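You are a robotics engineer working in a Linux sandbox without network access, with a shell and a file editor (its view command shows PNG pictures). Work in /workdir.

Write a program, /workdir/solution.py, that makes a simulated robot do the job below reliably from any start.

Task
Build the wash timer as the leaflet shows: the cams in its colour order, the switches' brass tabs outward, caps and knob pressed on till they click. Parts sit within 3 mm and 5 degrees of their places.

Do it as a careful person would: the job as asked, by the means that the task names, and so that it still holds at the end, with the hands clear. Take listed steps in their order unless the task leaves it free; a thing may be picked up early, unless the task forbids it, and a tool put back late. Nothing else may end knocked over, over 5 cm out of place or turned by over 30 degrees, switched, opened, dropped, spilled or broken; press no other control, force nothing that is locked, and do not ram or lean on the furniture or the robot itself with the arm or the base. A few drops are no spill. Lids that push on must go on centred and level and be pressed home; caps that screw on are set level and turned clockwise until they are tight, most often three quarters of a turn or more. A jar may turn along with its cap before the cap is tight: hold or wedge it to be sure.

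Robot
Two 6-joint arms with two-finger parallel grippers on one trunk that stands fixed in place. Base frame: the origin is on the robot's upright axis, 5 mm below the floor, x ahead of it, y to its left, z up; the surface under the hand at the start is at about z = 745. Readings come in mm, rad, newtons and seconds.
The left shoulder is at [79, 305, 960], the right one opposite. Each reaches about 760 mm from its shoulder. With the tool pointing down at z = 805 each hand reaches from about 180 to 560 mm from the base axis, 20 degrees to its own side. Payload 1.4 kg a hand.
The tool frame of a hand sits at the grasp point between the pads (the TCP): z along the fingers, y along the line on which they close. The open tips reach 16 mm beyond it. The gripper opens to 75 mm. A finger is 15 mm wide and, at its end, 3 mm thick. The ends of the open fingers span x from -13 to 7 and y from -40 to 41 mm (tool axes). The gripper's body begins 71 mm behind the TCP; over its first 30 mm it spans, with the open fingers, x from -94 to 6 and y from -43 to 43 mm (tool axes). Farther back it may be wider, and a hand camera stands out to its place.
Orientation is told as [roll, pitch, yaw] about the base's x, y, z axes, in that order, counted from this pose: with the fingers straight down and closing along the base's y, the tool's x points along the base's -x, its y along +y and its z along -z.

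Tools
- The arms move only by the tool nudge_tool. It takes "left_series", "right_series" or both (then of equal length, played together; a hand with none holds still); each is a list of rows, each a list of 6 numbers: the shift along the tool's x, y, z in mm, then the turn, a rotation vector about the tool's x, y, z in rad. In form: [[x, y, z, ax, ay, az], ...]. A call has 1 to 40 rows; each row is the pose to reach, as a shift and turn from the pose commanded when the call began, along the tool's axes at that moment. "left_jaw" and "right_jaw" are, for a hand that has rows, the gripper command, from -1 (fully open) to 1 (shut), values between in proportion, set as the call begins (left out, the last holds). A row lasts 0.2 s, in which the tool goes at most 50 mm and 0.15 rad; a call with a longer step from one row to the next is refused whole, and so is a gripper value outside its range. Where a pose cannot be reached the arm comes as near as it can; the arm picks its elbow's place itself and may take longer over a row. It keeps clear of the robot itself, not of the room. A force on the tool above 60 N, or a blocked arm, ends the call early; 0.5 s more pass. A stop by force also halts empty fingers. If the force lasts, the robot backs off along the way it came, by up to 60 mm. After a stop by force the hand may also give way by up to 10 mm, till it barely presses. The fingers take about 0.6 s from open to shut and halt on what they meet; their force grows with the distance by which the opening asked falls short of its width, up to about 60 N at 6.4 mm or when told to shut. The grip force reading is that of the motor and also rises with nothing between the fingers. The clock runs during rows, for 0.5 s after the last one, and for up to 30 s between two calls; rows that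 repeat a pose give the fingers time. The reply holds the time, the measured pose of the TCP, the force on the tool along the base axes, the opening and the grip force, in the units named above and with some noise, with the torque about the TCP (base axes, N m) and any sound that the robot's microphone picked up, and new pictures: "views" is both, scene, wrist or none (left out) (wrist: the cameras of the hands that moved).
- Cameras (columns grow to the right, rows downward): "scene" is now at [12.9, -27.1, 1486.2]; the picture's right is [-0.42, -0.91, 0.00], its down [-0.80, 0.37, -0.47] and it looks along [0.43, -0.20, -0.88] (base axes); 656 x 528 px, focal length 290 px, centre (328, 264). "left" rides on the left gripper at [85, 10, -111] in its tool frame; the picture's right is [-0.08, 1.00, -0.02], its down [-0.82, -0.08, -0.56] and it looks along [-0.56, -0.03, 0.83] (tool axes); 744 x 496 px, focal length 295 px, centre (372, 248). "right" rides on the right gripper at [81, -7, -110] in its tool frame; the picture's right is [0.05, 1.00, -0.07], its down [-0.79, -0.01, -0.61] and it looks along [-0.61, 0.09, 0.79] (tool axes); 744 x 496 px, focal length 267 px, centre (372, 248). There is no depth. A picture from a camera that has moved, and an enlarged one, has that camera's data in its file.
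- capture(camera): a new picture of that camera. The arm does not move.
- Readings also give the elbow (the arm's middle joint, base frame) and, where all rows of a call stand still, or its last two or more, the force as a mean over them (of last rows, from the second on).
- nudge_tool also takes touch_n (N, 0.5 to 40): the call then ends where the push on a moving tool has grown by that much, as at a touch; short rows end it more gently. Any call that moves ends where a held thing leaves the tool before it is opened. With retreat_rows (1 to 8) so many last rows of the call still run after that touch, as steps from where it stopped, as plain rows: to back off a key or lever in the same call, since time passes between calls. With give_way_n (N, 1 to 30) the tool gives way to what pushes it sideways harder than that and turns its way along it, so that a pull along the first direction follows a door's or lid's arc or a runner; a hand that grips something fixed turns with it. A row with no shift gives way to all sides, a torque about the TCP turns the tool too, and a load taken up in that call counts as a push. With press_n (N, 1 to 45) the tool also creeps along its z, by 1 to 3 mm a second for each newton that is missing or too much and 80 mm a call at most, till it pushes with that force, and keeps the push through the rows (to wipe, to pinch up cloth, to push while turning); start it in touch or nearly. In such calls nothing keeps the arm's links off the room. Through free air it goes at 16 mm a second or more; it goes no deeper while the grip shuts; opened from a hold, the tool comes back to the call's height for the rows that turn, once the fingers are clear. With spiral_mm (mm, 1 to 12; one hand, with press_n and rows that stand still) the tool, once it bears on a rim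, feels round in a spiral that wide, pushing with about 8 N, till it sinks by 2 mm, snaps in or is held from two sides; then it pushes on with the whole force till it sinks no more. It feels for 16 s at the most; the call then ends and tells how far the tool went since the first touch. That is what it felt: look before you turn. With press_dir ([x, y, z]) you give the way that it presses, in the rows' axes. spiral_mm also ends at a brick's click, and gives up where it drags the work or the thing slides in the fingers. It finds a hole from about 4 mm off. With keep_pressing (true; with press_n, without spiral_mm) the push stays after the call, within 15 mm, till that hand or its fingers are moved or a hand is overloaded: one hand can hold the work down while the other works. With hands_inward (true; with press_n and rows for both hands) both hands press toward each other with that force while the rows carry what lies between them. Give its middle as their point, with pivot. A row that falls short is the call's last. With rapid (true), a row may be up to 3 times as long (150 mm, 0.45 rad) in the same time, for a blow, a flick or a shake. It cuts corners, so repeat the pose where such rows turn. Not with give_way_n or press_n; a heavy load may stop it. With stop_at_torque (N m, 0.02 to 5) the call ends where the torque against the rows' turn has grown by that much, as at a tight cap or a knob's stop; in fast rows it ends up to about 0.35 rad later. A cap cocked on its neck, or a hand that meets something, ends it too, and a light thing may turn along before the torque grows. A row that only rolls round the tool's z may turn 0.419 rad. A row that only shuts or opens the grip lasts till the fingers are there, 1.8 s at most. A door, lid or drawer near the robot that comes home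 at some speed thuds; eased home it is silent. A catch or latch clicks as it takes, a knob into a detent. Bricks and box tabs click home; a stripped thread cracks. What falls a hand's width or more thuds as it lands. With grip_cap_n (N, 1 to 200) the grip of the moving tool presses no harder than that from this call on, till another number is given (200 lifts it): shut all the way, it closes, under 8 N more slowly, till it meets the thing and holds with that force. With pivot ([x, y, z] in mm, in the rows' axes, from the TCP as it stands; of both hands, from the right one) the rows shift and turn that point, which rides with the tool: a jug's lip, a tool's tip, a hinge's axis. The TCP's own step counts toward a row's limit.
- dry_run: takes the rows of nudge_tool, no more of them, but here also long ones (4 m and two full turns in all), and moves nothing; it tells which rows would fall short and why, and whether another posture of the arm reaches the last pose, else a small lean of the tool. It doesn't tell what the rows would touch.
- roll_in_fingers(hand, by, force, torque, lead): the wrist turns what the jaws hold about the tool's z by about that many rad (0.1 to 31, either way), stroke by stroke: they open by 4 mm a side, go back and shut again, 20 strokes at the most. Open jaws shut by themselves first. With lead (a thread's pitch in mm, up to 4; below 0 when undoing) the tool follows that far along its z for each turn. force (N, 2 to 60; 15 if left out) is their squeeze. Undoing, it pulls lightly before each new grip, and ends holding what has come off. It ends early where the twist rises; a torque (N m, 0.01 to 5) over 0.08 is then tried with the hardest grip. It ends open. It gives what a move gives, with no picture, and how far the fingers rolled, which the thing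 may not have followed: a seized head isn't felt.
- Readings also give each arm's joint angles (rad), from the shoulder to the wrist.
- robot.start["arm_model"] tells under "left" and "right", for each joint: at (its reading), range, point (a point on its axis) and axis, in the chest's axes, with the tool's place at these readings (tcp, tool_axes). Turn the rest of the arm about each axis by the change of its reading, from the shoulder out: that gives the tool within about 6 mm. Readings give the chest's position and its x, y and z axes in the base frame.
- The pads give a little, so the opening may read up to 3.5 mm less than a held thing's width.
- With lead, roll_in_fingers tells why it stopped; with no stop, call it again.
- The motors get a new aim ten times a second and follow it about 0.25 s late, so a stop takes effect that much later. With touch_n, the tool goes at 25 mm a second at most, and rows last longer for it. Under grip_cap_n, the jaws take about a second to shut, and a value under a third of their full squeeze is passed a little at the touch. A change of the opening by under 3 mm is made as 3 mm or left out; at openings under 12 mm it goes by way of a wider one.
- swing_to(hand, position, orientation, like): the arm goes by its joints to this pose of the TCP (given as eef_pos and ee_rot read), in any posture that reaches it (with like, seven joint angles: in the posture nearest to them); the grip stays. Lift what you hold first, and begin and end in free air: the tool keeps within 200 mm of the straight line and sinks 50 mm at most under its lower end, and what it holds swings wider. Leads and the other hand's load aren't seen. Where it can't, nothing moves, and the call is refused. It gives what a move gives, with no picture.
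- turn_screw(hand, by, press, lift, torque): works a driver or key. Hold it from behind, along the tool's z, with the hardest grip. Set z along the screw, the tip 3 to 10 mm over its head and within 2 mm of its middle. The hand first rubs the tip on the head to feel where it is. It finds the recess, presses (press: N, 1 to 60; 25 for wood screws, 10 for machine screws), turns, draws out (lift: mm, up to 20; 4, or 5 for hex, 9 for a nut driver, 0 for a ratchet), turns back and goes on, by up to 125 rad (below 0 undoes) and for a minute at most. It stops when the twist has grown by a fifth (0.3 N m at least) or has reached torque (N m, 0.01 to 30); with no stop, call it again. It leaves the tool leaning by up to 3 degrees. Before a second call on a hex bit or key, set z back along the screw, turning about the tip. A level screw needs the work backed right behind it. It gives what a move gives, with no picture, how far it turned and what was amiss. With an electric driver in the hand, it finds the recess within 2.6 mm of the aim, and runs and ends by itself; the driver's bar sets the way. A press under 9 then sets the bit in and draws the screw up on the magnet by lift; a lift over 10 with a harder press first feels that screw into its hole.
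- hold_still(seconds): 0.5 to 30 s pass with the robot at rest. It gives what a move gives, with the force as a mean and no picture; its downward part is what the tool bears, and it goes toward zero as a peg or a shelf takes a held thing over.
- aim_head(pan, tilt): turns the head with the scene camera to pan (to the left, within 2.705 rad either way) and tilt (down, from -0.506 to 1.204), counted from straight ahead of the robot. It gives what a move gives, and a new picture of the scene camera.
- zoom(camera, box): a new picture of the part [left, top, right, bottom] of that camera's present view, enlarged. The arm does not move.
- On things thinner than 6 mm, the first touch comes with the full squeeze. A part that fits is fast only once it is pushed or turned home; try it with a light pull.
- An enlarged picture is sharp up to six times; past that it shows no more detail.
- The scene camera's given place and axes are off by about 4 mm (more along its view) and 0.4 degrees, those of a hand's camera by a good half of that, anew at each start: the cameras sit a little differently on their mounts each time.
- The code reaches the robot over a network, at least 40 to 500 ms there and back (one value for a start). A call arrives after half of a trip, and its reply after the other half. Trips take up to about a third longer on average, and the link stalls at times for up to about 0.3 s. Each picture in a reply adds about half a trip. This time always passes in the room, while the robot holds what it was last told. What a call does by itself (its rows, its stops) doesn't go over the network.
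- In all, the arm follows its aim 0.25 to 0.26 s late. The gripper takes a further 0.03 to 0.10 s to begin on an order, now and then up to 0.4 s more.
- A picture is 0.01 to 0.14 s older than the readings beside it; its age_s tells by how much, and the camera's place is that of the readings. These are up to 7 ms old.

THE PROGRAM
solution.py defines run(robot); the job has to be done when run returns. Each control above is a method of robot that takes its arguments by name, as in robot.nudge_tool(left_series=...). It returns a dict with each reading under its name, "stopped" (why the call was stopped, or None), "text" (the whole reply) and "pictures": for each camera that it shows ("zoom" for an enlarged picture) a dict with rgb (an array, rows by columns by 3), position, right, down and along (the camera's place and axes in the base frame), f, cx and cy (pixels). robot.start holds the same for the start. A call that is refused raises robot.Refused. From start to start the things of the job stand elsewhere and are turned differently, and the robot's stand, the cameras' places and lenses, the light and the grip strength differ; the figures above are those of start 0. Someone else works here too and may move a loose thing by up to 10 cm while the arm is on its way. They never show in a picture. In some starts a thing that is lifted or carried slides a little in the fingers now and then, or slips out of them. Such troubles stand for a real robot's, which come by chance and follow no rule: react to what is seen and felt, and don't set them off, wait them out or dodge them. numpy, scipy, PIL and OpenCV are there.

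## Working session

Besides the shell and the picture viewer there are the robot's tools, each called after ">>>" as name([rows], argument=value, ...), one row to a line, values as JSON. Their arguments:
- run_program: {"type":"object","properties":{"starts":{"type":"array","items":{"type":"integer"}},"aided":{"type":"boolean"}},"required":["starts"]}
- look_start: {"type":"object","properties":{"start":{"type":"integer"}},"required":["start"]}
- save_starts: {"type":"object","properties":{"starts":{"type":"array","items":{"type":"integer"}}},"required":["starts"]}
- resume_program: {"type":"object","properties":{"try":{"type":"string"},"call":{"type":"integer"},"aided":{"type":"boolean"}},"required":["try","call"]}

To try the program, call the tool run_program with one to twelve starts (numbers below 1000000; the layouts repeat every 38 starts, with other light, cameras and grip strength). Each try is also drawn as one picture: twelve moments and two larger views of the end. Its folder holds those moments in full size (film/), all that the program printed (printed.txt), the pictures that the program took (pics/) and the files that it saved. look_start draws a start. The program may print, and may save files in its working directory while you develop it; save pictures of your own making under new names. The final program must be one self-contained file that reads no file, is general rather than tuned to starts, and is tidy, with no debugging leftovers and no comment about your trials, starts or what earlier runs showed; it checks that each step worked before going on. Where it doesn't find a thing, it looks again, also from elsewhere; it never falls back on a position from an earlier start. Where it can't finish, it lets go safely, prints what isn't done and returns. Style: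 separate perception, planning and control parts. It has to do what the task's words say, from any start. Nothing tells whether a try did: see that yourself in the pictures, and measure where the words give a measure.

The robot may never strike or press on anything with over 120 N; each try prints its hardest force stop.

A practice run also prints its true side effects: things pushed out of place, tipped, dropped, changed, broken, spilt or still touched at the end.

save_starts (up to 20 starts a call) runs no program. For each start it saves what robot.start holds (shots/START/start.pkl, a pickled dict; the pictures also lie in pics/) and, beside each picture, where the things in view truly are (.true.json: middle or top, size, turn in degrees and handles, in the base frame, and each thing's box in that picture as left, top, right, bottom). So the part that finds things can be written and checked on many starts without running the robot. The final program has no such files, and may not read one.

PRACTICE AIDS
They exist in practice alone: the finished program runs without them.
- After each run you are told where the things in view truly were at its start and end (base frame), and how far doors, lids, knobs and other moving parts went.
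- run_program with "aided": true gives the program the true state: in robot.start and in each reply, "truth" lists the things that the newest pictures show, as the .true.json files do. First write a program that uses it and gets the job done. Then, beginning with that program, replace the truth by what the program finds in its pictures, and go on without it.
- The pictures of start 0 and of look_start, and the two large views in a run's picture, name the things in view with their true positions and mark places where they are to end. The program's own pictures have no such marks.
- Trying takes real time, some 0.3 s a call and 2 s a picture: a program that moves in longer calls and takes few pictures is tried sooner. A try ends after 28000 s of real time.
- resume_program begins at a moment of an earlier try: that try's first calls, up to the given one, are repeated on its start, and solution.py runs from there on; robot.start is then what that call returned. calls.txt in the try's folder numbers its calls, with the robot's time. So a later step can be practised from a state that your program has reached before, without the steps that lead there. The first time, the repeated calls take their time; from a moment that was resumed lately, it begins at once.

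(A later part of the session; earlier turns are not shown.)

>>> run_program(starts=[1,8,43,44,45,46,47,48,49,50,52,54])

```text
start 1: the program ran to its end; ended at 1262 s after 832 calls; force stops 0; side effects: none; picture: runs/024_start1/film.png
truly, at the start (base frame, mm): timer gearbox middle [401.0, -236.0, 808.0], turned -12.0 degrees; ratchet wheel middle [439.0, -83.0, 754.0], turned -43.0 degrees; red cam middle [445.0, -4.0, 754.0], turned 62.0 degrees; switch block middle [189.0, -617.0, 750.0], turned -22.0 degrees; white cam middle [361.0, -70.0, 754.0], turned -151.0 degrees; switch block middle [305.0, -602.0, 754.0], turned -42.0 degrees; blue cam middle [290.0, 9.0, 750.0], turned 15.0 degrees; switch block middle [309.0, -504.0, 754.0], turned -74.0 degrees; yellow cam middle [567.0, -19.0, 754.0], turned -115.0 degrees; switch block middle [362.0, -545.0, 754.0], turned 33.0 degrees; green cam middle [451.0, 175.0, 750.0], turned -74.0 degrees; switch block middle [204.0, -488.0, 750.0], turned 147.0 degrees; orange cam middle [507.0, 17.0, 754.0], turned 131.0 degrees; switch block middle [376.0, -610.0, 754.0], turned -56.0 degrees; pillar middle [439.0, -485.0, 779.0], turned 171.0 degrees; pillar middle [358.0, -478.0, 779.0], turned -83.0 degrees
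truly, at the end (base frame, mm): timer gearbox middle [401.0, -236.0, 808.0], turned -12.0 degrees; ratchet wheel middle [401.0, -236.0, 788.0], turned -13.0 degrees; red cam middle [401.0, -236.0, 796.0], turned -13.0 degrees; white cam middle [400.0, -235.0, 804.0], turned -12.0 degrees; blue cam middle [401.0, -235.0, 812.0], turned -12.0 degrees; yellow cam middle [401.0, -236.0, 820.0], turned -13.0 degrees; green cam middle [400.0, -236.0, 828.0], turned -13.0 degrees; orange cam middle [401.0, -235.0, 836.0], turned -13.0 degrees; pillar middle [314.0, -216.0, 813.0], turned -110.0 degrees; bridge plate middle [401.0, -235.0, 846.0], turned 168.0 degrees; programme dial middle [401.0, -236.0, 854.0], turned -13.0 degrees; retaining cap middle [315.0, -217.0, 857.0], turned -169.0 degrees; timer knob middle [401.0, -236.0, 867.0], turned 15.0 degrees; switch tray middle [387.0, -573.0, 756.0], turned -101.0 degrees
The timer is built.
calls [832, 359] wall 2282 cpu 102 sim 1259.5

start 8: the program ran to its end; ended at 1798 s after 1072 calls; force stops 0; side effects: none; picture: runs/024_start8/film.png
truly, at the start (base frame, mm): timer gearbox middle [555.0, -96.0, 807.0], turned -18.0 degrees; ratchet wheel middle [568.0, 125.0, 753.0], turned 106.0 degrees; switch block middle [481.0, -360.0, 753.0], turned -141.0 degrees; white cam middle [477.0, 127.0, 753.0], turned 50.0 degrees; switch block middle [471.0, -479.0, 753.0], turned -172.0 degrees; blue cam middle [487.0, 296.0, 753.0], turned -163.0 degrees; switch block middle [395.0, -339.0, 749.0], turned 71.0 degrees; yellow cam middle [566.0, 192.0, 753.0], turned -161.0 degrees; switch block middle [546.0, -356.0, 753.0], turned -116.0 degrees; green cam middle [666.0, 281.0, 753.0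], turned -9.0 degrees; switch block middle [543.0, -426.0, 753.0], turned -150.0 degrees; orange cam middle [556.0, 363.0, 749.0], turned -87.0 degrees; switch block middle [390.0, -471.0, 749.0], turned -65.0 degrees; pillar middle [561.0, -282.0, 778.0], turned 123.0 degrees; pillar middle [521.0, -309.0, 778.0], turned -41.0 degrees; bridge plate middle [666.0, -378.0, 753.0], turned 95.0 degrees
truly, at the end (base frame, mm): timer gearbox middle [466.0, -96.0, 807.0], turned -65.0 degrees; ratchet wheel middle [466.0, -96.0, 787.0], turned -65.0 degrees; switch block middle [487.0, -141.0, 827.0], turned -65.0 degrees; white cam middle [466.0, -96.0, 803.0], turned -65.0 degrees; switch block middle [488.0, -141.0, 835.0], turned -65.0 degrees; blue cam middle [466.0, -96.0, 811.0], turned -65.0 degrees; switch block middle [488.0, -141.0, 803.0], turned -65.0 degrees; yellow cam middle [466.0, -96.0, 819.0], turned -65.0 degrees; switch block middle [488.0, -141.0, 819.0], turned -65.0 degrees; switch block middle [487.0, -141.0, 811.0], turned -65.0 degrees; orange cam middle [466.0, -96.0, 835.0], turned -64.0 degrees; pillar middle [428.0, -16.0, 812.0], turned 162.0 degrees; pillar middle [503.0, -175.0, 812.0], turned -16.0 degrees; bridge plate middle [466.0, -96.0, 845.0], turned 115.0 degrees; programme dial middle [466.0, -96.0, 853.0], turned -65.0 degrees; retaining cap middle [504.0, -176.0, 856.0], turned 78.0 degrees
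627 trouble what=the orange cam is not where it was
The timer is built.
calls [1072, 454] wall 2791 cpu 169 sim 1795.8

start 43: the program ran to its end; ended at 3024 s after 2228 calls; force stops 0; side effects: none; picture: runs/024_start43/film.png
truly, at the start (base frame, mm): timer gearbox middle [538.0, -38.0, 804.0], turned -77.0 degrees; ratchet wheel middle [398.0, 250.0, 750.0], turned -55.0 degrees; red cam middle [306.0, 230.0, 746.0], turned -32.0 degrees; switch block middle [506.0, -300.0, 750.0], turned 108.0 degrees; white cam middle [395.0, 376.0, 746.0], turned -147.0 degrees; switch block middle [545.0, -359.0, 750.0], turned -29.0 degrees; blue cam middle [544.0, 327.0, 750.0], turned -9.0 degrees; switch block middle [442.0, -416.0, 746.0], turned 177.0 degrees; yellow cam middle [406.0, 154.0, 750.0], turned -174.0 degrees; switch block middle [433.0, -336.0, 746.0], turned 159.0 degrees; green cam middle [476.0, 235.0, 750.0], turned 124.0 degrees; switch block middle [682.0, -368.0, 750.0], turned -177.0 degrees; orange cam middle [473.0, 150.0, 750.0], turned 37.0 degrees; switch block middle [579.0, -281.0, 750.0], turned 163.0 degrees; pillar middle [626.0, -238.0, 775.0], turned -50.0 degrees; pillar middle [577.0, -225.0, 775.0], turned -111.0 degrees
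truly, at the end (base frame, mm): timer gearbox middle [457.0, -66.0, 804.0], turned -77.0 degrees; ratchet wheel middle [457.0, -66.0, 784.0], turned -78.0 degrees; red cam middle [457.0, -66.0, 792.0], turned -77.0 degrees; switch block middle [468.0, -115.0, 832.0], turned -77.0 degrees; white cam middle [457.0, -66.0, 800.0], turned -78.0 degrees; switch block middle [468.0, -115.0, 808.0], turned -77.0 degrees; blue cam middle [457.0, -66.0, 808.0], turned -77.0 degrees; switch block middle [468.0, -115.0, 800.0], turned -77.0 degrees; yellow cam middle [457.0, -66.0, 816.0], turned -77.0 degrees; switch block middle [469.0, -115.0, 792.0], turned -77.0 degrees; green cam middle [457.0, -66.0, 824.0], turned -77.0 degrees; orange cam middle [457.0, -66.0, 832.0], turned -77.0 degrees; switch block middle [468.0, -115.0, 816.0], turned -77.0 degrees; pillar middle [438.0, 19.0, 809.0], turned 54.0 degrees; pillar middle [477.0, -152.0, 809.0], turned -81.0 degrees; bridge plate middle [457.0, -66.0, 842.0], turned -78.0 degrees
112 trouble what=the left arm stopped short: stopped in row 6 (left hand): the held thing left the tool; the c
154 trouble what=the right arm stopped short: stopped in row 6 (right hand): the held thing left the tool; the
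539 trouble what=the fingers missed the switch
563 trouble what=the fingers missed the switch
586 trouble what=the fingers missed the switch
609 trouble what=the fingers missed the switch
632 trouble what=the fingers missed the switch
688 trouble what=the fingers missed the switch
848 trouble what=the fingers missed the switch
905 trouble what=the fingers missed the switch
963 trouble what=the fingers missed the switch
1302 trouble what=something is in the way of the fingers
1353 trouble what=the cap is not where it was
1411 trouble what=the fingers missed the cap
1625 trouble what=the fingers missed the cap
1676 trouble what=the cap is not where it was
1727 trouble what=the cap is not where it was
1780 trouble what=the cap is not where it was
1833 trouble what=the cap is not where it was
1884 trouble what=the cap is not where it was
1936 trouble what=the cap is not where it was
2174 trouble what=the cap is not to be seen on its seat
2225 trouble what=the cap is not where it was
Stopped: the cap is not where it was. Not fitted: cap, dial, knob.
calls [2228, 1351] wall 5114 cpu 372 sim 3023.5

start 44: the program ran to its end; ended at 1465 s after 922 calls; force stops 0; side effects: none; picture: runs/024_start44/film.png
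truly, at the start (base frame, mm): timer gearbox middle [485.0, -183.0, 810.0], turned -74.0 degrees; ratchet wheel middle [441.0, 156.0, 756.0], turned 30.0 degrees; red cam middle [514.0, 175.0, 756.0], turned -101.0 degrees; switch block middle [339.0, -417.0, 752.0], turned 114.0 degrees; white cam middle [349.0, 148.0, 752.0], turned -162.0 degrees; switch block middle [462.0, -499.0, 756.0], turned -173.0 degrees; blue cam middle [603.0, 280.0, 752.0], turned -56.0 degrees; switch block middle [356.0, -537.0, 752.0], turned -163.0 degrees; yellow cam middle [613.0, 127.0, 756.0], turned -174.0 degrees; switch block middle [524.0, -426.0, 756.0], turned 131.0 degrees; green cam middle [437.0, 27.0, 756.0], turned -79.0 degrees; switch block middle [528.0, -495.0, 756.0], turned 82.0 degrees; orange cam middle [471.0, 265.0, 752.0], turned 87.0 degrees; switch block middle [474.0, -559.0, 756.0], turned 141.0 degrees; pillar middle [529.0, -360.0, 781.0], turned -142.0 degrees; pillar middle [472.0, -365.0, 781.0], turned -123.0 degrees
truly, at the end (base frame, mm): timer gearbox middle [485.0, -183.0, 810.0], turned -74.0 degrees; ratchet wheel middle [485.0, -183.0, 790.0], turned -75.0 degrees; red cam middle [485.0, -182.0, 798.0], turned -74.0 degrees; white cam middle [485.0, -183.0, 806.0], turned -75.0 degrees; blue cam middle [485.0, -183.0, 814.0], turned -74.0 degrees; green cam middle [485.0, -183.0, 830.0], turned -74.0 degrees; orange cam middle [485.0, -183.0, 838.0], turned -74.0 degrees; switch block middle [499.0, -230.0, 838.0], turned -74.0 degrees; pillar middle [509.0, -267.0, 815.0], turned 158.0 degrees; pillar middle [461.0, -98.0, 815.0], turned -115.0 degrees; bridge plate middle [484.0, -182.0, 848.0], turned 106.0 degrees; programme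 dial middle [485.0, -183.0, 856.0], turned -74.0 degrees; retaining cap middle [461.0, -98.0, 859.0], turned 90.0 degrees; retaining cap middle [509.0, -268.0, 859.0], turned -161.0 degrees; timer knob middle [485.0, -183.0, 869.0], turned 150.0 degrees
147 trouble what=the red cam is not where it was
The timer is built.
calls [922, 395] wall 2337 cpu 124 sim 1463.4

start 45: the program ran to its end; ended at 1689 s after 968 calls; force stops 0; side effects: none; picture: runs/024_start45/film.png
truly, at the start (base frame, mm): timer gearbox middle [491.0, -61.0, 811.0], turned -141.0 degrees; ratchet wheel middle [555.0, 190.0, 757.0], turned 167.0 degrees; red cam middle [457.0, 180.0, 757.0], turned -48.0 degrees; switch block middle [443.0, -373.0, 757.0], turned 45.0 degrees; white cam middle [313.0, 200.0, 753.0], turned -90.0 degrees; switch block middle [469.0, -428.0, 757.0], turned 37.0 degrees; blue cam middle [299.0, 271.0, 753.0], turned -73.0 degrees; switch block middle [535.0, -386.0, 757.0], turned -175.0 degrees; yellow cam middle [384.0, 114.0, 757.0], turned 86.0 degrees; switch block middle [501.0, -339.0, 757.0], turned 110.0 degrees; green cam middle [475.0, 122.0, 757.0], turned 127.0 degrees; switch block middle [384.0, -441.0, 753.0], turned 149.0 degrees; orange cam middle [578.0, 260.0, 757.0], turned -97.0 degrees; switch block middle [549.0, -460.0, 757.0], turned 13.0 degrees; pillar middle [551.0, -252.0, 782.0], turned 84.0 degrees; pillar middle [487.0, -277.0, 782.0], turned 144.0 degrees
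truly, at the end (base frame, mm): timer gearbox middle [425.0, -118.0, 811.0], turned -118.0 degrees; ratchet wheel middle [425.0, -119.0, 791.0], turned -118.0 degrees; red cam middle [424.0, -119.0, 799.0], turned -118.0 degrees; white cam middle [425.0, -119.0, 807.0], turned -118.0 degrees; blue cam middle [425.0, -118.0, 815.0], turned -118.0 degrees; yellow cam middle [424.0, -119.0, 823.0], turned -118.0 degrees; green cam middle [424.0, -118.0, 831.0], turned -118.0 degrees; switch block middle [402.0, -163.0, 839.0], turned -118.0 degrees; pillar middle [383.0, -196.0, 816.0], turned -105.0 degrees; pillar middle [465.0, -41.0, 816.0], turned 180.0 degrees; bridge plate middle [425.0, -119.0, 849.0], turned -118.0 degrees; programme dial middle [425.0, -119.0, 857.0], turned -117.0 degrees; retaining cap middle [384.0, -196.0, 860.0], turned -25.0 degrees; retaining cap middle [466.0, -41.0, 860.0], turned -102.0 degrees; timer knob middle [425.0, -118.0, 870.0], turned -34.0 degrees
105 trouble what=the ratchet wheel is not where it was
The timer is built.
calls [968, 400] wall 2721 cpu 145 sim 1686.1

start 46: the program ran to its end; ended at 1930 s after 1145 calls; force stops 0; side effects: none; picture: runs/024_start46/film.png
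truly, at the start (base frame, mm): timer gearbox middle [555.0, -96.0, 807.0], turned -18.0 degrees; ratchet wheel middle [568.0, 125.0, 753.0], turned 106.0 degrees; red cam middle [590.0, 271.0, 753.0], turned -87.0 degrees; switch block middle [481.0, -360.0, 753.0], turned -141.0 degrees; white cam middle [477.0, 127.0, 753.0], turned 50.0 degrees; switch block middle [471.0, -479.0, 753.0], turned -172.0 degrees; blue cam middle [487.0, 296.0, 753.0], turned -163.0 degrees; switch block middle [395.0, -339.0, 749.0], turned 71.0 degrees; yellow cam middle [566.0, 192.0, 753.0], turned -161.0 degrees; switch block middle [546.0, -356.0, 753.0], turned -116.0 degrees; green cam middle [666.0, 281.0, 753.0], turned -9.0 degrees; switch block middle [543.0, -426.0, 753.0], turned -150.0 degrees; orange cam middle [556.0, 363.0, 749.0], turned -87.0 degrees; switch block middle [390.0, -471.0, 749.0], turned -65.0 degrees; pillar middle [561.0, -282.0, 778.0], turned 123.0 degrees; pillar middle [521.0, -309.0, 778.0], turned -41.0 degrees
truly, at the end (base frame, mm): timer gearbox middle [459.0, -78.0, 807.0], turned -65.0 degrees; ratchet wheel middle [459.0, -78.0, 787.0], turned -65.0 degrees; red cam middle [459.0, -78.0, 795.0], turned -65.0 degrees; white cam middle [459.0, -78.0, 803.0], turned -65.0 degrees; blue cam middle [460.0, -78.0, 811.0], turned -64.0 degrees; green cam middle [459.0, -78.0, 827.0], turned -65.0 degrees; orange cam middle [459.0, -77.0, 835.0], turned -64.0 degrees; bridge plate middle [458.0, -77.0, 845.0], turned 115.0 degrees; programme dial middle [459.0, -78.0, 853.0], turned -65.0 degrees; retaining cap middle [422.0, 2.0, 856.0], turned 19.0 degrees; timer knob middle [459.0, -78.0, 866.0], turned 53.0 degrees
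65 trouble what=the gearbox is not where it was
The timer is built.
calls [1145, 484] wall 3164 cpu 192 sim 1927.7

start 47: the program ran to its end; ended at 1562 s after 1062 calls; force stops 0; side effects: none; picture: runs/024_start47/film.png
truly, at the start (base frame, mm): timer gearbox middle [426.0, -125.0, 807.0], turned 165.0 degrees; ratchet wheel middle [470.0, 215.0, 753.0], turned 16.0 degrees; red cam middle [495.0, 323.0, 749.0], turned -12.0 degrees; switch block middle [361.0, -376.0, 749.0], turned 63.0 degrees; white cam middle [312.0, 293.0, 749.0], turned 74.0 degrees; switch block middle [452.0, -384.0, 753.0], turned -174.0 degrees; blue cam middle [525.0, 153.0, 753.0], turned -160.0 degrees; switch block middle [365.0, -446.0, 749.0], turned 105.0 degrees; yellow cam middle [446.0, 146.0, 753.0], turned -26.0 degrees; switch block middle [542.0, -378.0, 753.0], turned -158.0 degrees; green cam middle [302.0, 132.0, 749.0], turned -33.0 degrees; switch block middle [543.0, -436.0, 753.0], turned 179.0 degrees; orange cam middle [394.0, 38.0, 753.0], turned -54.0 degrees; switch block middle [548.0, -497.0, 753.0], turned -133.0 degrees; pillar middle [548.0, -293.0, 778.0], turned -11.0 degrees; pillar middle [517.0, -311.0, 778.0], turned 26.0 degrees
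truly, at the end (base frame, mm): timer gearbox middle [426.0, -125.0, 807.0], turned 165.0 degrees; ratchet wheel middle [426.0, -124.0, 787.0], turned 165.0 degrees; red cam middle [427.0, -125.0, 795.0], turned 165.0 degrees; white cam middle [427.0, -125.0, 803.0], turned 165.0 degrees; blue cam middle [426.0, -125.0, 811.0], turned 165.0 degrees; yellow cam middle [426.0, -125.0, 819.0], turned 165.0 degrees; green cam middle [426.0, -125.0, 827.0], turned 165.0 degrees; orange cam middle [426.0, -125.0, 835.0], turned 166.0 degrees; switch block middle [378.0, -112.0, 835.0], turned 166.0 degrees; pillar middle [341.0, -103.0, 812.0], turned -113.0 degrees; bridge plate middle [425.0, -125.0, 845.0], turned 165.0 degrees; programme dial middle [426.0, -125.0, 853.0], turned 165.0 degrees; retaining cap middle [341.0, -102.0, 856.0], turned 160.0 degrees; retaining cap middle [511.0, -147.0, 856.0], turned 134.0 degrees; timer knob middle [426.0, -125.0, 866.0], turned -86.0 degrees
869 trouble what=the cap does not go on
The timer is built.
calls [1062, 466] wall 2852 cpu 130 sim 1559.8

start 48: the program ran to its end; ended at 1784 s after 1015 calls; force stops 0; side effects: none; picture: runs/024_start48/film.png
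truly, at the start (base frame, mm): timer gearbox middle [454.0, -30.0, 798.0], turned 44.0 degrees; ratchet wheel middle [440.0, 326.0, 744.0], turned 139.0 degrees; red cam middle [574.0, 260.0, 744.0], turned 51.0 degrees; switch block middle [441.0, -315.0, 740.0], turned 98.0 degrees; white cam middle [439.0, 392.0, 740.0], turned 48.0 degrees; switch block middle [539.0, -303.0, 744.0], turned -168.0 degrees; blue cam middle [505.0, 237.0, 744.0], turned -171.0 degrees; switch block middle [574.0, -428.0, 744.0], turned -30.0 degrees; yellow cam middle [500.0, 163.0, 744.0], turned -4.0 degrees; switch block middle [589.0, -294.0, 744.0], turned -79.0 degrees; green cam middle [270.0, 299.0, 740.0], turned -138.0 degrees; switch block middle [607.0, -354.0, 744.0], turned 120.0 degrees; orange cam middle [320.0, 171.0, 740.0], turned 17.0 degrees; switch block middle [458.0, -379.0, 740.0], turned -169.0 degrees; pillar middle [608.0, -214.0, 769.0], turned 7.0 degrees; pillar middle [565.0, -259.0, 769.0], turned 171.0 degrees
truly, at the end (base frame, mm): timer gearbox middle [460.0, -62.0, 798.0], turned 90.0 degrees; ratchet wheel middle [460.0, -61.0, 778.0], turned 90.0 degrees; red cam middle [460.0, -61.0, 786.0], turned 90.0 degrees; switch block middle [461.0, -12.0, 786.0], turned 89.0 degrees; white cam middle [460.0, -62.0, 794.0], turned 90.0 degrees; switch block middle [461.0, -12.0, 826.0], turned 90.0 degrees; blue cam middle [460.0, -62.0, 802.0], turned 90.0 degrees; switch block middle [460.0, -12.0, 802.0], turned 89.0 degrees; yellow cam middle [461.0, -62.0, 810.0], turned 89.0 degrees; switch block middle [461.0, -12.0, 794.0], turned 89.0 degrees; green cam middle [461.0, -62.0, 818.0], turned 90.0 degrees; switch block middle [461.0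, -12.0, 818.0], turned 89.0 degrees; orange cam middle [460.0, -61.0, 826.0], turned 90.0 degrees; switch block middle [460.0, -12.0, 810.0], turned 88.0 degrees; pillar middle [461.0, -149.0, 803.0], turned -53.0 degrees; pillar middle [461.0, 26.0, 803.0], turned -129.0 degrees
819 trouble what=something is in the way of the fingers
The timer is built.
calls [1015, 442] wall 2927 cpu 161 sim 1780.3

start 49: the program ran to its end; ended at 1801 s after 952 calls; force stops 0; side effects: none; picture: runs/024_start49/film.png
truly, at the start (base frame, mm): timer gearbox middle [476.0, 58.0, 793.0], turned 114.0 degrees; ratchet wheel middle [480.0, 396.0, 739.0], turned -106.0 degrees; red cam middle [436.0, 278.0, 739.0], turned 113.0 degrees; switch block middle [471.0, -185.0, 739.0], turned 43.0 degrees; white cam middle [493.0, 535.0, 735.0], turned 149.0 degrees; switch block middle [486.0, -254.0, 739.0], turned -126.0 degrees; blue cam middle [300.0, 484.0, 735.0], turned 3.0 degrees; switch block middle [372.0, -210.0, 735.0], turned -32.0 degrees; yellow cam middle [567.0, 366.0, 739.0], turned 47.0 degrees; switch block middle [528.0, -164.0, 739.0], turned 113.0 degrees; green cam middle [563.0, 442.0, 739.0], turned 31.0 degrees; switch block middle [582.0, -231.0, 739.0], turned 65.0 degrees; orange cam middle [320.0, 325.0, 735.0], turned -85.0 degrees; switch block middle [548.0, -290.0, 739.0], turned 45.0 degrees; pillar middle [587.0, -116.0, 764.0], turned 102.0 degrees; pillar middle [502.0, -119.0, 764.0], turned -151.0 degrees
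truly, at the end (base frame, mm): timer gearbox middle [476.0, 58.0, 793.0], turned 114.0 degrees; ratchet wheel middle [476.0, 58.0, 773.0], turned 114.0 degrees; red cam middle [475.0, 58.0, 781.0], turned 114.0 degrees; switch block middle [455.0, 103.0, 805.0], turned 115.0 degrees; white cam middle [476.0, 58.0, 789.0], turned 115.0 degrees; switch block middle [455.0, 103.0, 781.0], turned 114.0 degrees; blue cam middle [476.0, 58.0, 797.0], turned 114.0 degrees; switch block middle [455.0, 103.0, 789.0], turned 114.0 degrees; switch block middle [455.0, 103.0, 797.0], turned 114.0 degrees; green cam middle [476.0, 58.0, 813.0], turned 115.0 degrees; switch block middle [455.0, 104.0, 813.0], turned 115.0 degrees; orange cam middle [475.0, 58.0, 821.0], turned 115.0 degrees; switch block middle [456.0, 103.0, 821.0], turned 115.0 degrees; pillar middle [512.0, -22.0, 798.0], turned 114.0 degrees; pillar middle [439.0, 139.0, 798.0], turned -68.0 degrees; bridge plate middle [476.0, 58.0, 831.0], turned 114.0 degrees
118 trouble what=the switch is not where it was
The timer is built.
calls [952, 399] wall 2904 cpu 143 sim 1795.7

start 50: the program ran to its end; ended at 1828 s after 965 calls; force stops 0; side effects: none; picture: runs/024_start50/film.png
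truly, at the start (base frame, mm): timer gearbox middle [479.0, 179.0, 801.0], turned 133.0 degrees; ratchet wheel middle [528.0, 328.0, 747.0], turned -94.0 degrees; red cam middle [683.0, 476.0, 747.0], turned 124.0 degrees; switch block middle [380.0, -51.0, 747.0], turned -82.0 degrees; white cam middle [634.0, 391.0, 747.0], turned 177.0 degrees; switch block middle [376.0, -129.0, 747.0], turned -44.0 degrees; blue cam middle [400.0, 438.0, 743.0], turned -11.0 degrees; switch block middle [370.0, -219.0, 747.0], turned 76.0 degrees; yellow cam middle [462.0, 374.0, 747.0], turned -69.0 degrees; switch block middle [458.0, -98.0, 747.0], turned 120.0 degrees; green cam middle [620.0, 458.0, 747.0], turned -86.0 degrees; switch block middle [423.0, -169.0, 747.0], turned -60.0 degrees; orange cam middle [514.0, 465.0, 747.0], turned 99.0 degrees; switch block middle [493.0, -165.0, 747.0], turned 157.0 degrees; pillar middle [484.0, -46.0, 772.0], turned -133.0 degrees; pillar middle [459.0, -24.0, 772.0], turned 100.0 degrees
truly, at the end (base frame, mm): timer gearbox middle [479.0, 179.0, 801.0], turned 133.0 degrees; ratchet wheel middle [478.0, 178.0, 781.0], turned 132.0 degrees; red cam middle [478.0, 178.0, 789.0], turned 132.0 degrees; switch block middle [444.0, 216.0, 829.0], turned 133.0 degrees; white cam middle [478.0, 179.0, 797.0], turned 133.0 degrees; switch block middle [444.0, 215.0, 789.0], turned 133.0 degrees; blue cam middle [479.0, 179.0, 805.0], turned 133.0 degrees; yellow cam middle [478.0, 179.0, 813.0], turned 133.0 degrees; switch block middle [444.0, 215.0, 805.0], turned 133.0 degrees; green cam middle [479.0, 179.0, 821.0], turned 133.0 degrees; orange cam middle [479.0, 178.0, 829.0], turned 133.0 degrees; switch block middle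 [444.0, 215.0, 821.0], turned 133.0 degrees; pillar middle [538.0, 114.0, 806.0], turned -108.0 degrees; pillar middle [419.0, 244.0, 806.0], turned 77.0 degrees; bridge plate middle [479.0, 179.0, 839.0], turned 133.0 degrees; programme dial middle [479.0, 178.0, 847.0], turned 133.0 degrees
164 trouble what=the red cam is not where it was
The timer is built.
calls [965, 401] wall 2878 cpu 140 sim 1822.1

start 52: the program ran to its end; ended at 1649 s after 980 calls; force stops 0; side effects: none; picture: runs/024_start52/film.png
truly, at the start (base frame, mm): timer gearbox middle [488.0, -29.0, 804.0], turned -150.0 degrees; ratchet wheel middle [505.0, 367.0, 750.0], turned -30.0 degrees; red cam middle [539.0, 187.0, 750.0], turned -44.0 degrees; switch block middle [553.0, -257.0, 750.0], turned 114.0 degrees; white cam middle [347.0, 224.0, 746.0], turned -53.0 degrees; switch block middle [580.0, -307.0, 750.0], turned 114.0 degrees; blue cam middle [529.0, 453.0, 746.0], turned 163.0 degrees; switch block middle [474.0, -397.0, 746.0], turned -110.0 degrees; yellow cam middle [452.0, 163.0, 750.0], turned 53.0 degrees; switch block middle [574.0, -377.0, 750.0], turned 36.0 degrees; green cam middle [316.0, 297.0, 746.0], turned 138.0 degrees; switch block middle [661.0, -297.0, 750.0], turned -155.0 degrees; orange cam middle [370.0, 409.0, 746.0], turned -117.0 degrees; switch block middle [451.0, -275.0, 746.0], turned -33.0 degrees; pillar middle [638.0, -206.0, 775.0], turned -124.0 degrees; pillar middle [579.0, -177.0, 775.0], turned 41.0 degrees
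truly, at the end (base frame, mm): timer gearbox middle [434.0, 23.0, 804.0], turned -140.0 degrees; ratchet wheel middle [435.0, 23.0, 784.0], turned -139.0 degrees; red cam middle [434.0, 23.0, 792.0], turned -139.0 degrees; switch block middle [396.0, -8.0, 800.0], turned -140.0 degrees; white cam middle [434.0, 23.0, 800.0], turned -139.0 degrees; switch block middle [396.0, -9.0, 808.0], turned -140.0 degrees; blue cam middle [434.0, 23.0, 808.0], turned -140.0 degrees; switch block middle [396.0, -8.0, 792.0], turned -140.0 degrees; yellow cam middle [434.0, 23.0, 816.0], turned -139.0 degrees; switch block middle [396.0, -9.0, 824.0], turned -140.0 degrees; green cam middle [435.0, 24.0, 824.0], turned -139.0 degrees; switch block middle [396.0, -10.0, 832.0], turned -140.0 degrees; orange cam middle [435.0, 23.0, 832.0], turned -139.0 degrees; switch block middle [396.0, -9.0, 816.0], turned -139.0 degrees; pillar middle [502.0, 80.0, 809.0], turned 109.0 degrees; pillar middle [367.0, -33.0, 809.0], turned 172.0 degrees
The timer is built.
calls [980, 427] wall 2631 cpu 144 sim 1647.0

start 54: the program ran to its end; ended at 1634 s after 949 calls; force stops 0; side effects: none; picture: runs/024_start54/film.png
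truly, at the start (base frame, mm): timer gearbox middle [497.0, -149.0, 809.0], turned 19.0 degrees; ratchet wheel middle [432.0, 130.0, 755.0], turned -137.0 degrees; red cam middle [528.0, 304.0, 751.0], turned -9.0 degrees; switch block middle [433.0, -387.0, 755.0], turned -28.0 degrees; white cam middle [525.0, 123.0, 755.0], turned 168.0 degrees; switch block middle [374.0, -420.0, 751.0], turned 137.0 degrees; blue cam middle [508.0, 215.0, 755.0], turned 11.0 degrees; switch block middle [445.0, -520.0, 755.0], turned 28.0 degrees; yellow cam middle [432.0, 56.0, 755.0], turned 117.0 degrees; switch block middle [532.0, -425.0, 755.0], turned -130.0 degrees; green cam middle [578.0, 148.0, 755.0], turned 11.0 degrees; switch block middle [352.0, -487.0, 751.0], turned 99.0 degrees; orange cam middle [361.0, 96.0, 751.0], turned -174.0 degrees; switch block middle [495.0, -511.0, 755.0], turned 1.0 degrees; pillar middle [551.0, -362.0, 780.0], turned -122.0 degrees; pillar middle [486.0, -339.0, 780.0], turned 29.0 degrees
truly, at the end (base frame, mm): timer gearbox middle [497.0, -149.0, 809.0], turned 19.0 degrees; ratchet wheel middle [497.0, -150.0, 789.0], turned 19.0 degrees; red cam middle [497.0, -149.0, 797.0], turned 19.0 degrees; white cam middle [497.0, -149.0, 805.0], turned 19.0 degrees; blue cam middle [497.0, -150.0, 813.0], turned 19.0 degrees; yellow cam middle [497.0, -149.0, 821.0], turned 19.0 degrees; orange cam middle [497.0, -149.0, 837.0], turned 19.0 degrees; pillar middle [414.0, -178.0, 814.0], turned 44.0 degrees; bridge plate middle [496.0, -150.0, 847.0], turned 19.0 degrees; programme dial middle [497.0, -150.0, 855.0], turned 19.0 degrees; retaining cap middle [414.0, -178.0, 858.0], turned -40.0 degrees; timer knob middle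 [497.0, -149.0, 868.0], turned -72.0 degrees
The timer is built.
calls [949, 398] wall 2818 cpu 130 sim 1629.6
```

```bash
cd /workdir; cp -r src tmp/src_024; cat dev/n.sh; dev/n.sh 024:43 "calibrated|move |trouble|seen|down|taken|survey|slid" 0 700 | cut -c1-220
```

```text
#!/bin/bash
# n.sh run:start pattern [from to]
awk -v a=${3:-0} -v b=${4:-99999} '$1>=a && $1<=b' runs/${1/:/_start}/notes.txt | grep -E "$2" | cut -c1-140
17 survey g=0.95 n=20 of=20 trays=[624.7 -320.4 12.7 479.5 216.6 12.7] low=[(0.79, 'ratchet wheel')]
37 calibrated worst=[0.81 0.71 3.81 2.79 1.56 1.36 1.27 1.28 1.60 1.86] zeros=[0.25 0.50 -0.01 0.01 0.68 -1.42] mount=[-4.47 1.06 -2.34]
60 calibrated worst=[1.16 1.14 1.00 1.00 1.22 1.36 1.29 1.09 1.27 1.04] zeros=[-0.34 -0.29 -0.12 3.53 -0.84 5.29] mount=[-1.58 1.45 -6.31]
63 move kind=SLIDE side=right cost=1.11 tilt=18.00 stop=False
71 down miss=[1.05 -0.23 0.72 0.18 -0.24 0.09]
86 slid w=9.60 way=[-84.6 -30.8 0.00 0.00 0.00 0.00] miss=[0.88 3.64 0.42 0.33 -0.04 0.08]
103 survey g=0.92 n=20 of=20 trays=[624.7 -320.4 12.7 479.5 216.6 12.7] low=[(0.79, 'ratchet wheel')]
103 slid miss=[3.58 2.65 0.00 0.00 0.00 -0.10]
103 move kind=ratchet wheel side=left cost=3.69 tilt=37.00 stop=True
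105 seen d=[0.11 1.45 1.65 0.27 0.31 0.10]
107 seen2 d=[0.37 -0.21 -0.16 0.01 -0.07 -0.09] miss=[1.13 -0.95 -0.54 0.09 0.01 -0.18]
108 down miss=[-1.78 -0.43 -0.84 -0.00 0.43 -0.01]
111 taken w=47.20 d=[1.66 0.01 0.36 0.03 0.57 0.20]
112 trouble what=the left arm stopped short: stopped in row 6 (left hand): the held thing left the tool; the commanded pose is now the measu
128 survey g=0.92 n=20 of=20 trays=[624.7 -320.4 12.7 481.5 216.6 12.7] low=[(0.8, 'ratchet wheel')]
128 move kind=ratchet wheel side=left cost=3.78 tilt=37.00 stop=True
130 seen d=[-0.29 1.29 1.10 0.42 0.30 -0.06]
132 seen2 d=[0.16 -0.15 -0.02 -0.13 -0.02 -0.07] miss=[0.08 -0.26 0.54 -0.28 -0.21 -0.05]
133 down miss=[-1.04 0.53 -1.61 -0.37 0.32 0.23]
136 taken w=48.60 d=[0.87 -0.05 0.94 0.03 0.35 -0.14]
142 down miss=[-0.35 2.51 1.21 0.56 0.40 -0.08]
146 move kind=ratchet wheel side=right cost=0.27 tilt=10.00 stop=False
149 seen d=[2.67 0.21 -0.40 -0.10 -0.09 -0.09]
151 seen2 d=[1.28 0.74 0.31 0.07 -0.05 0.08] miss=[0.66 0.25 -0.77 0.11 0.06 0.04]
152 down miss=[1.04 0.79 1.26 0.02 -0.07 0.03]
154 trouble what=the right arm stopped short: stopped in row 6 (right hand): the held thing left the tool; the commanded pose is now the mea
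170 survey g=0.92 n=20 of=20 trays=[624.7 -320.4 12.7 482.3 216.9 11.7] low=[(0.64, 'ratchet wheel')]
170 move kind=ratchet wheel side=right cost=0.66 tilt=10.00 stop=False
172 seen d=[3.37 -0.36 0.41 -0.12 -0.17 -0.25]
174 seen2 d=[-0.63 0.54 -0.67 0.08 0.21 0.17] miss=[-1.04 0.84 -1.42 0.14 0.25 0.14]
176 down miss=[0.16 0.54 0.76 0.04 -0.00 0.19]
179 taken w=47.30 d=[-0.69 0.19 -0.64 0.14 -0.05 0.31]
197 move kind=switch side=right cost=0.02 tilt=10.00 stop=False
200 seen d=[2.37 -0.92 0.90 0.13 0.16 0.03]
202 seen2 d=[0.71 0.21 -0.43 0.13 0.10 0.10] miss=[0.14 0.66 -0.18 0.35 0.08 0.19]
203 down miss=[-0.07 -0.07 1.70 0.04 -0.06 -0.07]
206 taken w=43.20 d=[-0.35 0.11 -1.12 0.24 -0.24 0.33]
228 move kind=red cam side=right cost=2.75 tilt=26.00 stop=True
231 seen d=[0.15 -0.73 -0.47 -0.13 0.18 -0.18]
233 seen2 d=[-1.37 0.95 0.34 -0.03 -0.13 0.15] miss=[2.04 2.55 5.73 0.51 -0.41 0.10]
235 down miss=[-1.98 -0.17 0.17 -0.08 0.62 0.14]
238 taken w=43.40 d=[0.82 0.22 -0.31 -0.45 0.42 0.20]
244 down miss=[-2.80 -1.04 0.06 0.22 0.48 -0.41]
246 move kind=red cam side=right cost=0.15 tilt=10.00 stop=False
249 seen d=[-1.40 -0.31 0.34 -0.15 -0.12 0.46]
251 seen2 d=[-0.00 -0.69 -0.42 0.05 0.16 -0.20] miss=[0.56 0.29 0.37 0.16 -0.03 -0.16]
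252 down miss=[-1.06 -0.58 0.72 -0.03 0.34 -0.36]
255 taken w=43.40 d=[-0.10 0.20 -1.18 0.01 0.10 -0.07]
279 move kind=switch side=right cost=0.02 tilt=10.00 stop=False
282 seen d=[2.42 -0.56 1.29 -0.08 0.01 0.03]
284 seen2 d=[0.78 -0.70 -0.04 0.04 0.59 0.02] miss=[-0.82 0.26 -1.39 -0.01 0.96 0.00]
286 down miss=[-0.33 1.19 1.65 0.08 0.05 0.08]
289 taken w=43.20 d=[0.46 -0.01 -1.00 0.50 -0.11 0.46]
315 move kind=white cam side=left cost=3.45 tilt=37.00 stop=True
318 seen d=[2.06 4.57 3.20 0.23 0.07 0.22]
320 seen2 d=[0.04 -0.85 -0.58 -0.18 0.01 0.08] miss=[-2.02 -0.61 -0.98 0.21 0.41 0.04]
322 down miss=[-1.15 1.12 -1.01 0.22 0.41 0.07]
325 taken w=43.40 d=[2.10 0.01 -0.33 0.10 0.40 0.16]
331 down miss=[-1.00 0.63 0.92 0.29 0.34 -0.30]
335 move kind=white cam side=right cost=0.02 tilt=10.00 stop=False
337 seen d=[2.14 -0.67 0.33 -0.05 0.09 0.11]
339 seen2 d=[0.77 0.22 0.14 -0.03 -0.15 0.06] miss=[-0.99 -0.13 -0.45 -0.09 0.33 0.07]
340 down miss=[-2.15 -0.09 1.46 -0.08 0.22 -0.01]
343 taken w=42.00 d=[1.51 0.20 -1.41 0.06 0.07 0.26]
361 move kind=switch side=right cost=0.08 tilt=10.00 stop=False
364 seen d=[0.24 0.54 1.13 0.04 0.24 -0.06]
366 seen2 d=[0.67 0.36 0.12 0.21 -0.09 0.18] miss=[-1.46 0.51 -1.28 0.30 0.27 0.02]
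368 down miss=[-0.93 -0.62 1.41 -0.09 0.31 -0.02]
371 taken w=43.20 d=[0.23 0.17 -1.14 0.07 0.05 0.03]
398 move kind=blue cam side=left cost=3.45 tilt=37.00 stop=True
400 seen d=[0.41 2.11 2.18 0.21 0.10 0.03]
402 seen2 d=[-0.44 -0.90 -0.64 0.16 0.08 -0.44] miss=[-0.64 -0.99 -0.79 -0.02 0.24 -0.54]
404 down miss=[-1.08 -0.33 -1.37 0.02 0.28 -0.08]
407 taken w=43.40 d=[1.15 -0.01 0.57 0.09 0.29 0.17]
415 down miss=[0.31 -0.01 3.62 -0.02 -0.10 -0.13]
419 move kind=blue cam side=right cost=0.02 tilt=10.00 stop=False
421 seen d=[2.90 -0.43 0.27 0.09 -0.08 0.03]
423 seen2 d=[-0.36 0.23 -0.42 -0.11 0.08 -0.05] miss=[-1.28 -0.03 -0.11 -0.22 0.06 -0.15]
424 down miss=[-1.01 -0.54 0.72 -0.14 0.09 0.10]
427 taken w=43.40 d=[0.19 0.17 -1.07 -0.02 -0.06 -0.18]
443 move kind=switch side=right cost=0.97 tilt=10.00 stop=False
446 seen d=[4.09 2.20 2.65 0.01 -0.04 0.14]
448 seen2 d=[-0.18 0.41 -1.72 0.05 0.04 0.01] miss=[0.52 0.69 2.10 -0.02 -0.05 -0.11]
449 down miss=[1.65 0.66 1.16 -0.01 -0.31 0.10]
452 taken w=43.30 d=[-1.45 0.08 -0.66 0.17 -0.35 0.08]
479 move kind=yellow cam side=right cost=2.53 tilt=26.00 stop=True
482 seen d=[-0.76 -0.59 0.26 -0.06 0.16 -0.15]
486 seen2 d=[0.87 -0.38 -0.66 -0.08 -0.06 -0.16] miss=[1.97 3.40 4.06 0.48 -0.28 -0.15]
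488 down miss=[-0.12 -0.64 -0.18 -0.15 0.05 0.07]
491 taken w=43.40 d=[0.20 0.20 -0.21 0.03 0.19 0.27]
497 down miss=[-2.72 -0.12 0.43 -0.08 0.18 -0.01]
499 move kind=yellow cam side=right cost=0.02 tilt=10.00 stop=False
502 seen d=[-0.35 0.77 0.44 0.03 -0.03 0.56]
504 seen2 d=[1.25 0.01 0.13 -0.02 -0.06 -0.18] miss=[-0.99 -0.00 -1.25 -0.12 0.36 -0.00]
506 down miss=[-0.17 -0.54 1.75 -0.06 0.02 -0.13]
509 taken w=43.40 d=[-0.00 0.19 -1.14 0.01 -0.05 0.16]
529 move kind=switch side=right cost=1.86 tilt=0.00 stop=False
534 seen d=[0.45 2.02 0.17 0.38 0.30 0.03]
536 seen2 d=[0.49 -0.97 0.04 -0.32 -0.17 -0.09] miss=[-1.16 -0.08 -0.15 -0.50 -0.07 0.07]
537 down miss=[-0.50 0.35 1.44 -0.07 -0.03 -0.05]
539 trouble what=the fingers missed the switch
555 survey g=0.88 n=11 of=11 trays=[627.0 -311.7 16.7 482.3 216.9 11.7] low=[(0.91, 'knob')]
555 move kind=switch side=right cost=1.29 tilt=0.00 stop=False
557 seen d=[0.10 1.23 1.37 0.51 0.14 0.19]
559 seen2 d=[0.62 -0.56 -0.14 0.04 -0.12 -0.04] miss=[-0.23 -0.90 -1.11 0.05 0.15 -0.11]
561 down miss=[0.16 0.57 2.70 -0.00 -0.13 0.22]
563 trouble what=the fingers missed the switch
579 survey g=0.88 n=11 of=11 trays=[627.3 -312.6 16.7 482.3 216.9 11.7] low=[(0.9, 'switch')]
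579 move kind=switch side=right cost=2.20 tilt=10.00 stop=False
581 seen d=[0.07 0.91 1.02 0.23 0.02 0.04]
583 seen2 d=[0.67 0.12 -0.31 -0.15 -0.04 0.01] miss=[2.04 0.28 0.17 0.03 -0.49 0.05]
584 down miss=[-0.21 0.34 1.20 -0.14 -0.03 0.09]
586 trouble what=the fingers missed the switch
602 survey g=0.88 n=11 of=11 trays=[628.6 -311.9 16.7 482.3 216.9 11.7] low=[(0.9, 'switch')]
602 move kind=switch side=right cost=2.34 tilt=10.00 stop=False
604 seen d=[-0.33 0.28 1.00 -0.24 0.01 0.20]
606 seen2 d=[0.03 0.46 -0.56 0.08 -0.07 -0.01] miss=[0.36 0.03 -0.89 -0.05 0.04 0.05]
607 down miss=[-0.74 -0.66 0.76 -0.06 -0.05 -0.17]
609 trouble what=the fingers missed the switch
625 survey g=0.88 n=11 of=11 trays=[631.3 -310.6 16.7 482.3 216.8 10.7] low=[(0.91, 'knob')]
625 move kind=switch side=right cost=2.85 tilt=10.00 stop=False
627 seen d=[0.23 0.43 1.16 0.19 -0.03 0.07]
629 seen2 d=[0.36 0.02 -0.27 -0.06 -0.06 -0.03] miss=[1.08 -0.04 0.13 0.27 -0.17 0.03]
630 down miss=[0.06 0.42 1.11 0.28 0.10 -0.02]
632 trouble what=the fingers missed the switch
648 survey g=0.88 n=10 of=11 trays=[631.3 -310.6 16.7 482.3 216.8 10.7] low=[(0.65, 'cap')]
665 survey g=0.90 n=10 of=11 trays=[631.3 -310.6 16.7 482.3 216.8 10.7] low=[(0.65, 'cap')]
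679 survey g=0.90 n=10 of=11 trays=[631.3 -310.6 16.7 482.3 216.8 10.7] low=[(0.65, 'cap')]
680 move kind=switch side=right cost=3.03 tilt=0.00 stop=False
683 seen d=[0.80 0.52 0.06 0.38 0.29 0.17]
685 seen2 d=[0.00 1.07 -0.04 -0.33 -0.15 0.14] miss=[0.99 0.53 0.03 -0.39 -0.06 0.02]
686 down miss=[1.03 0.22 1.74 -0.30 -0.16 0.26]
688 trouble what=the fingers missed the switch
```

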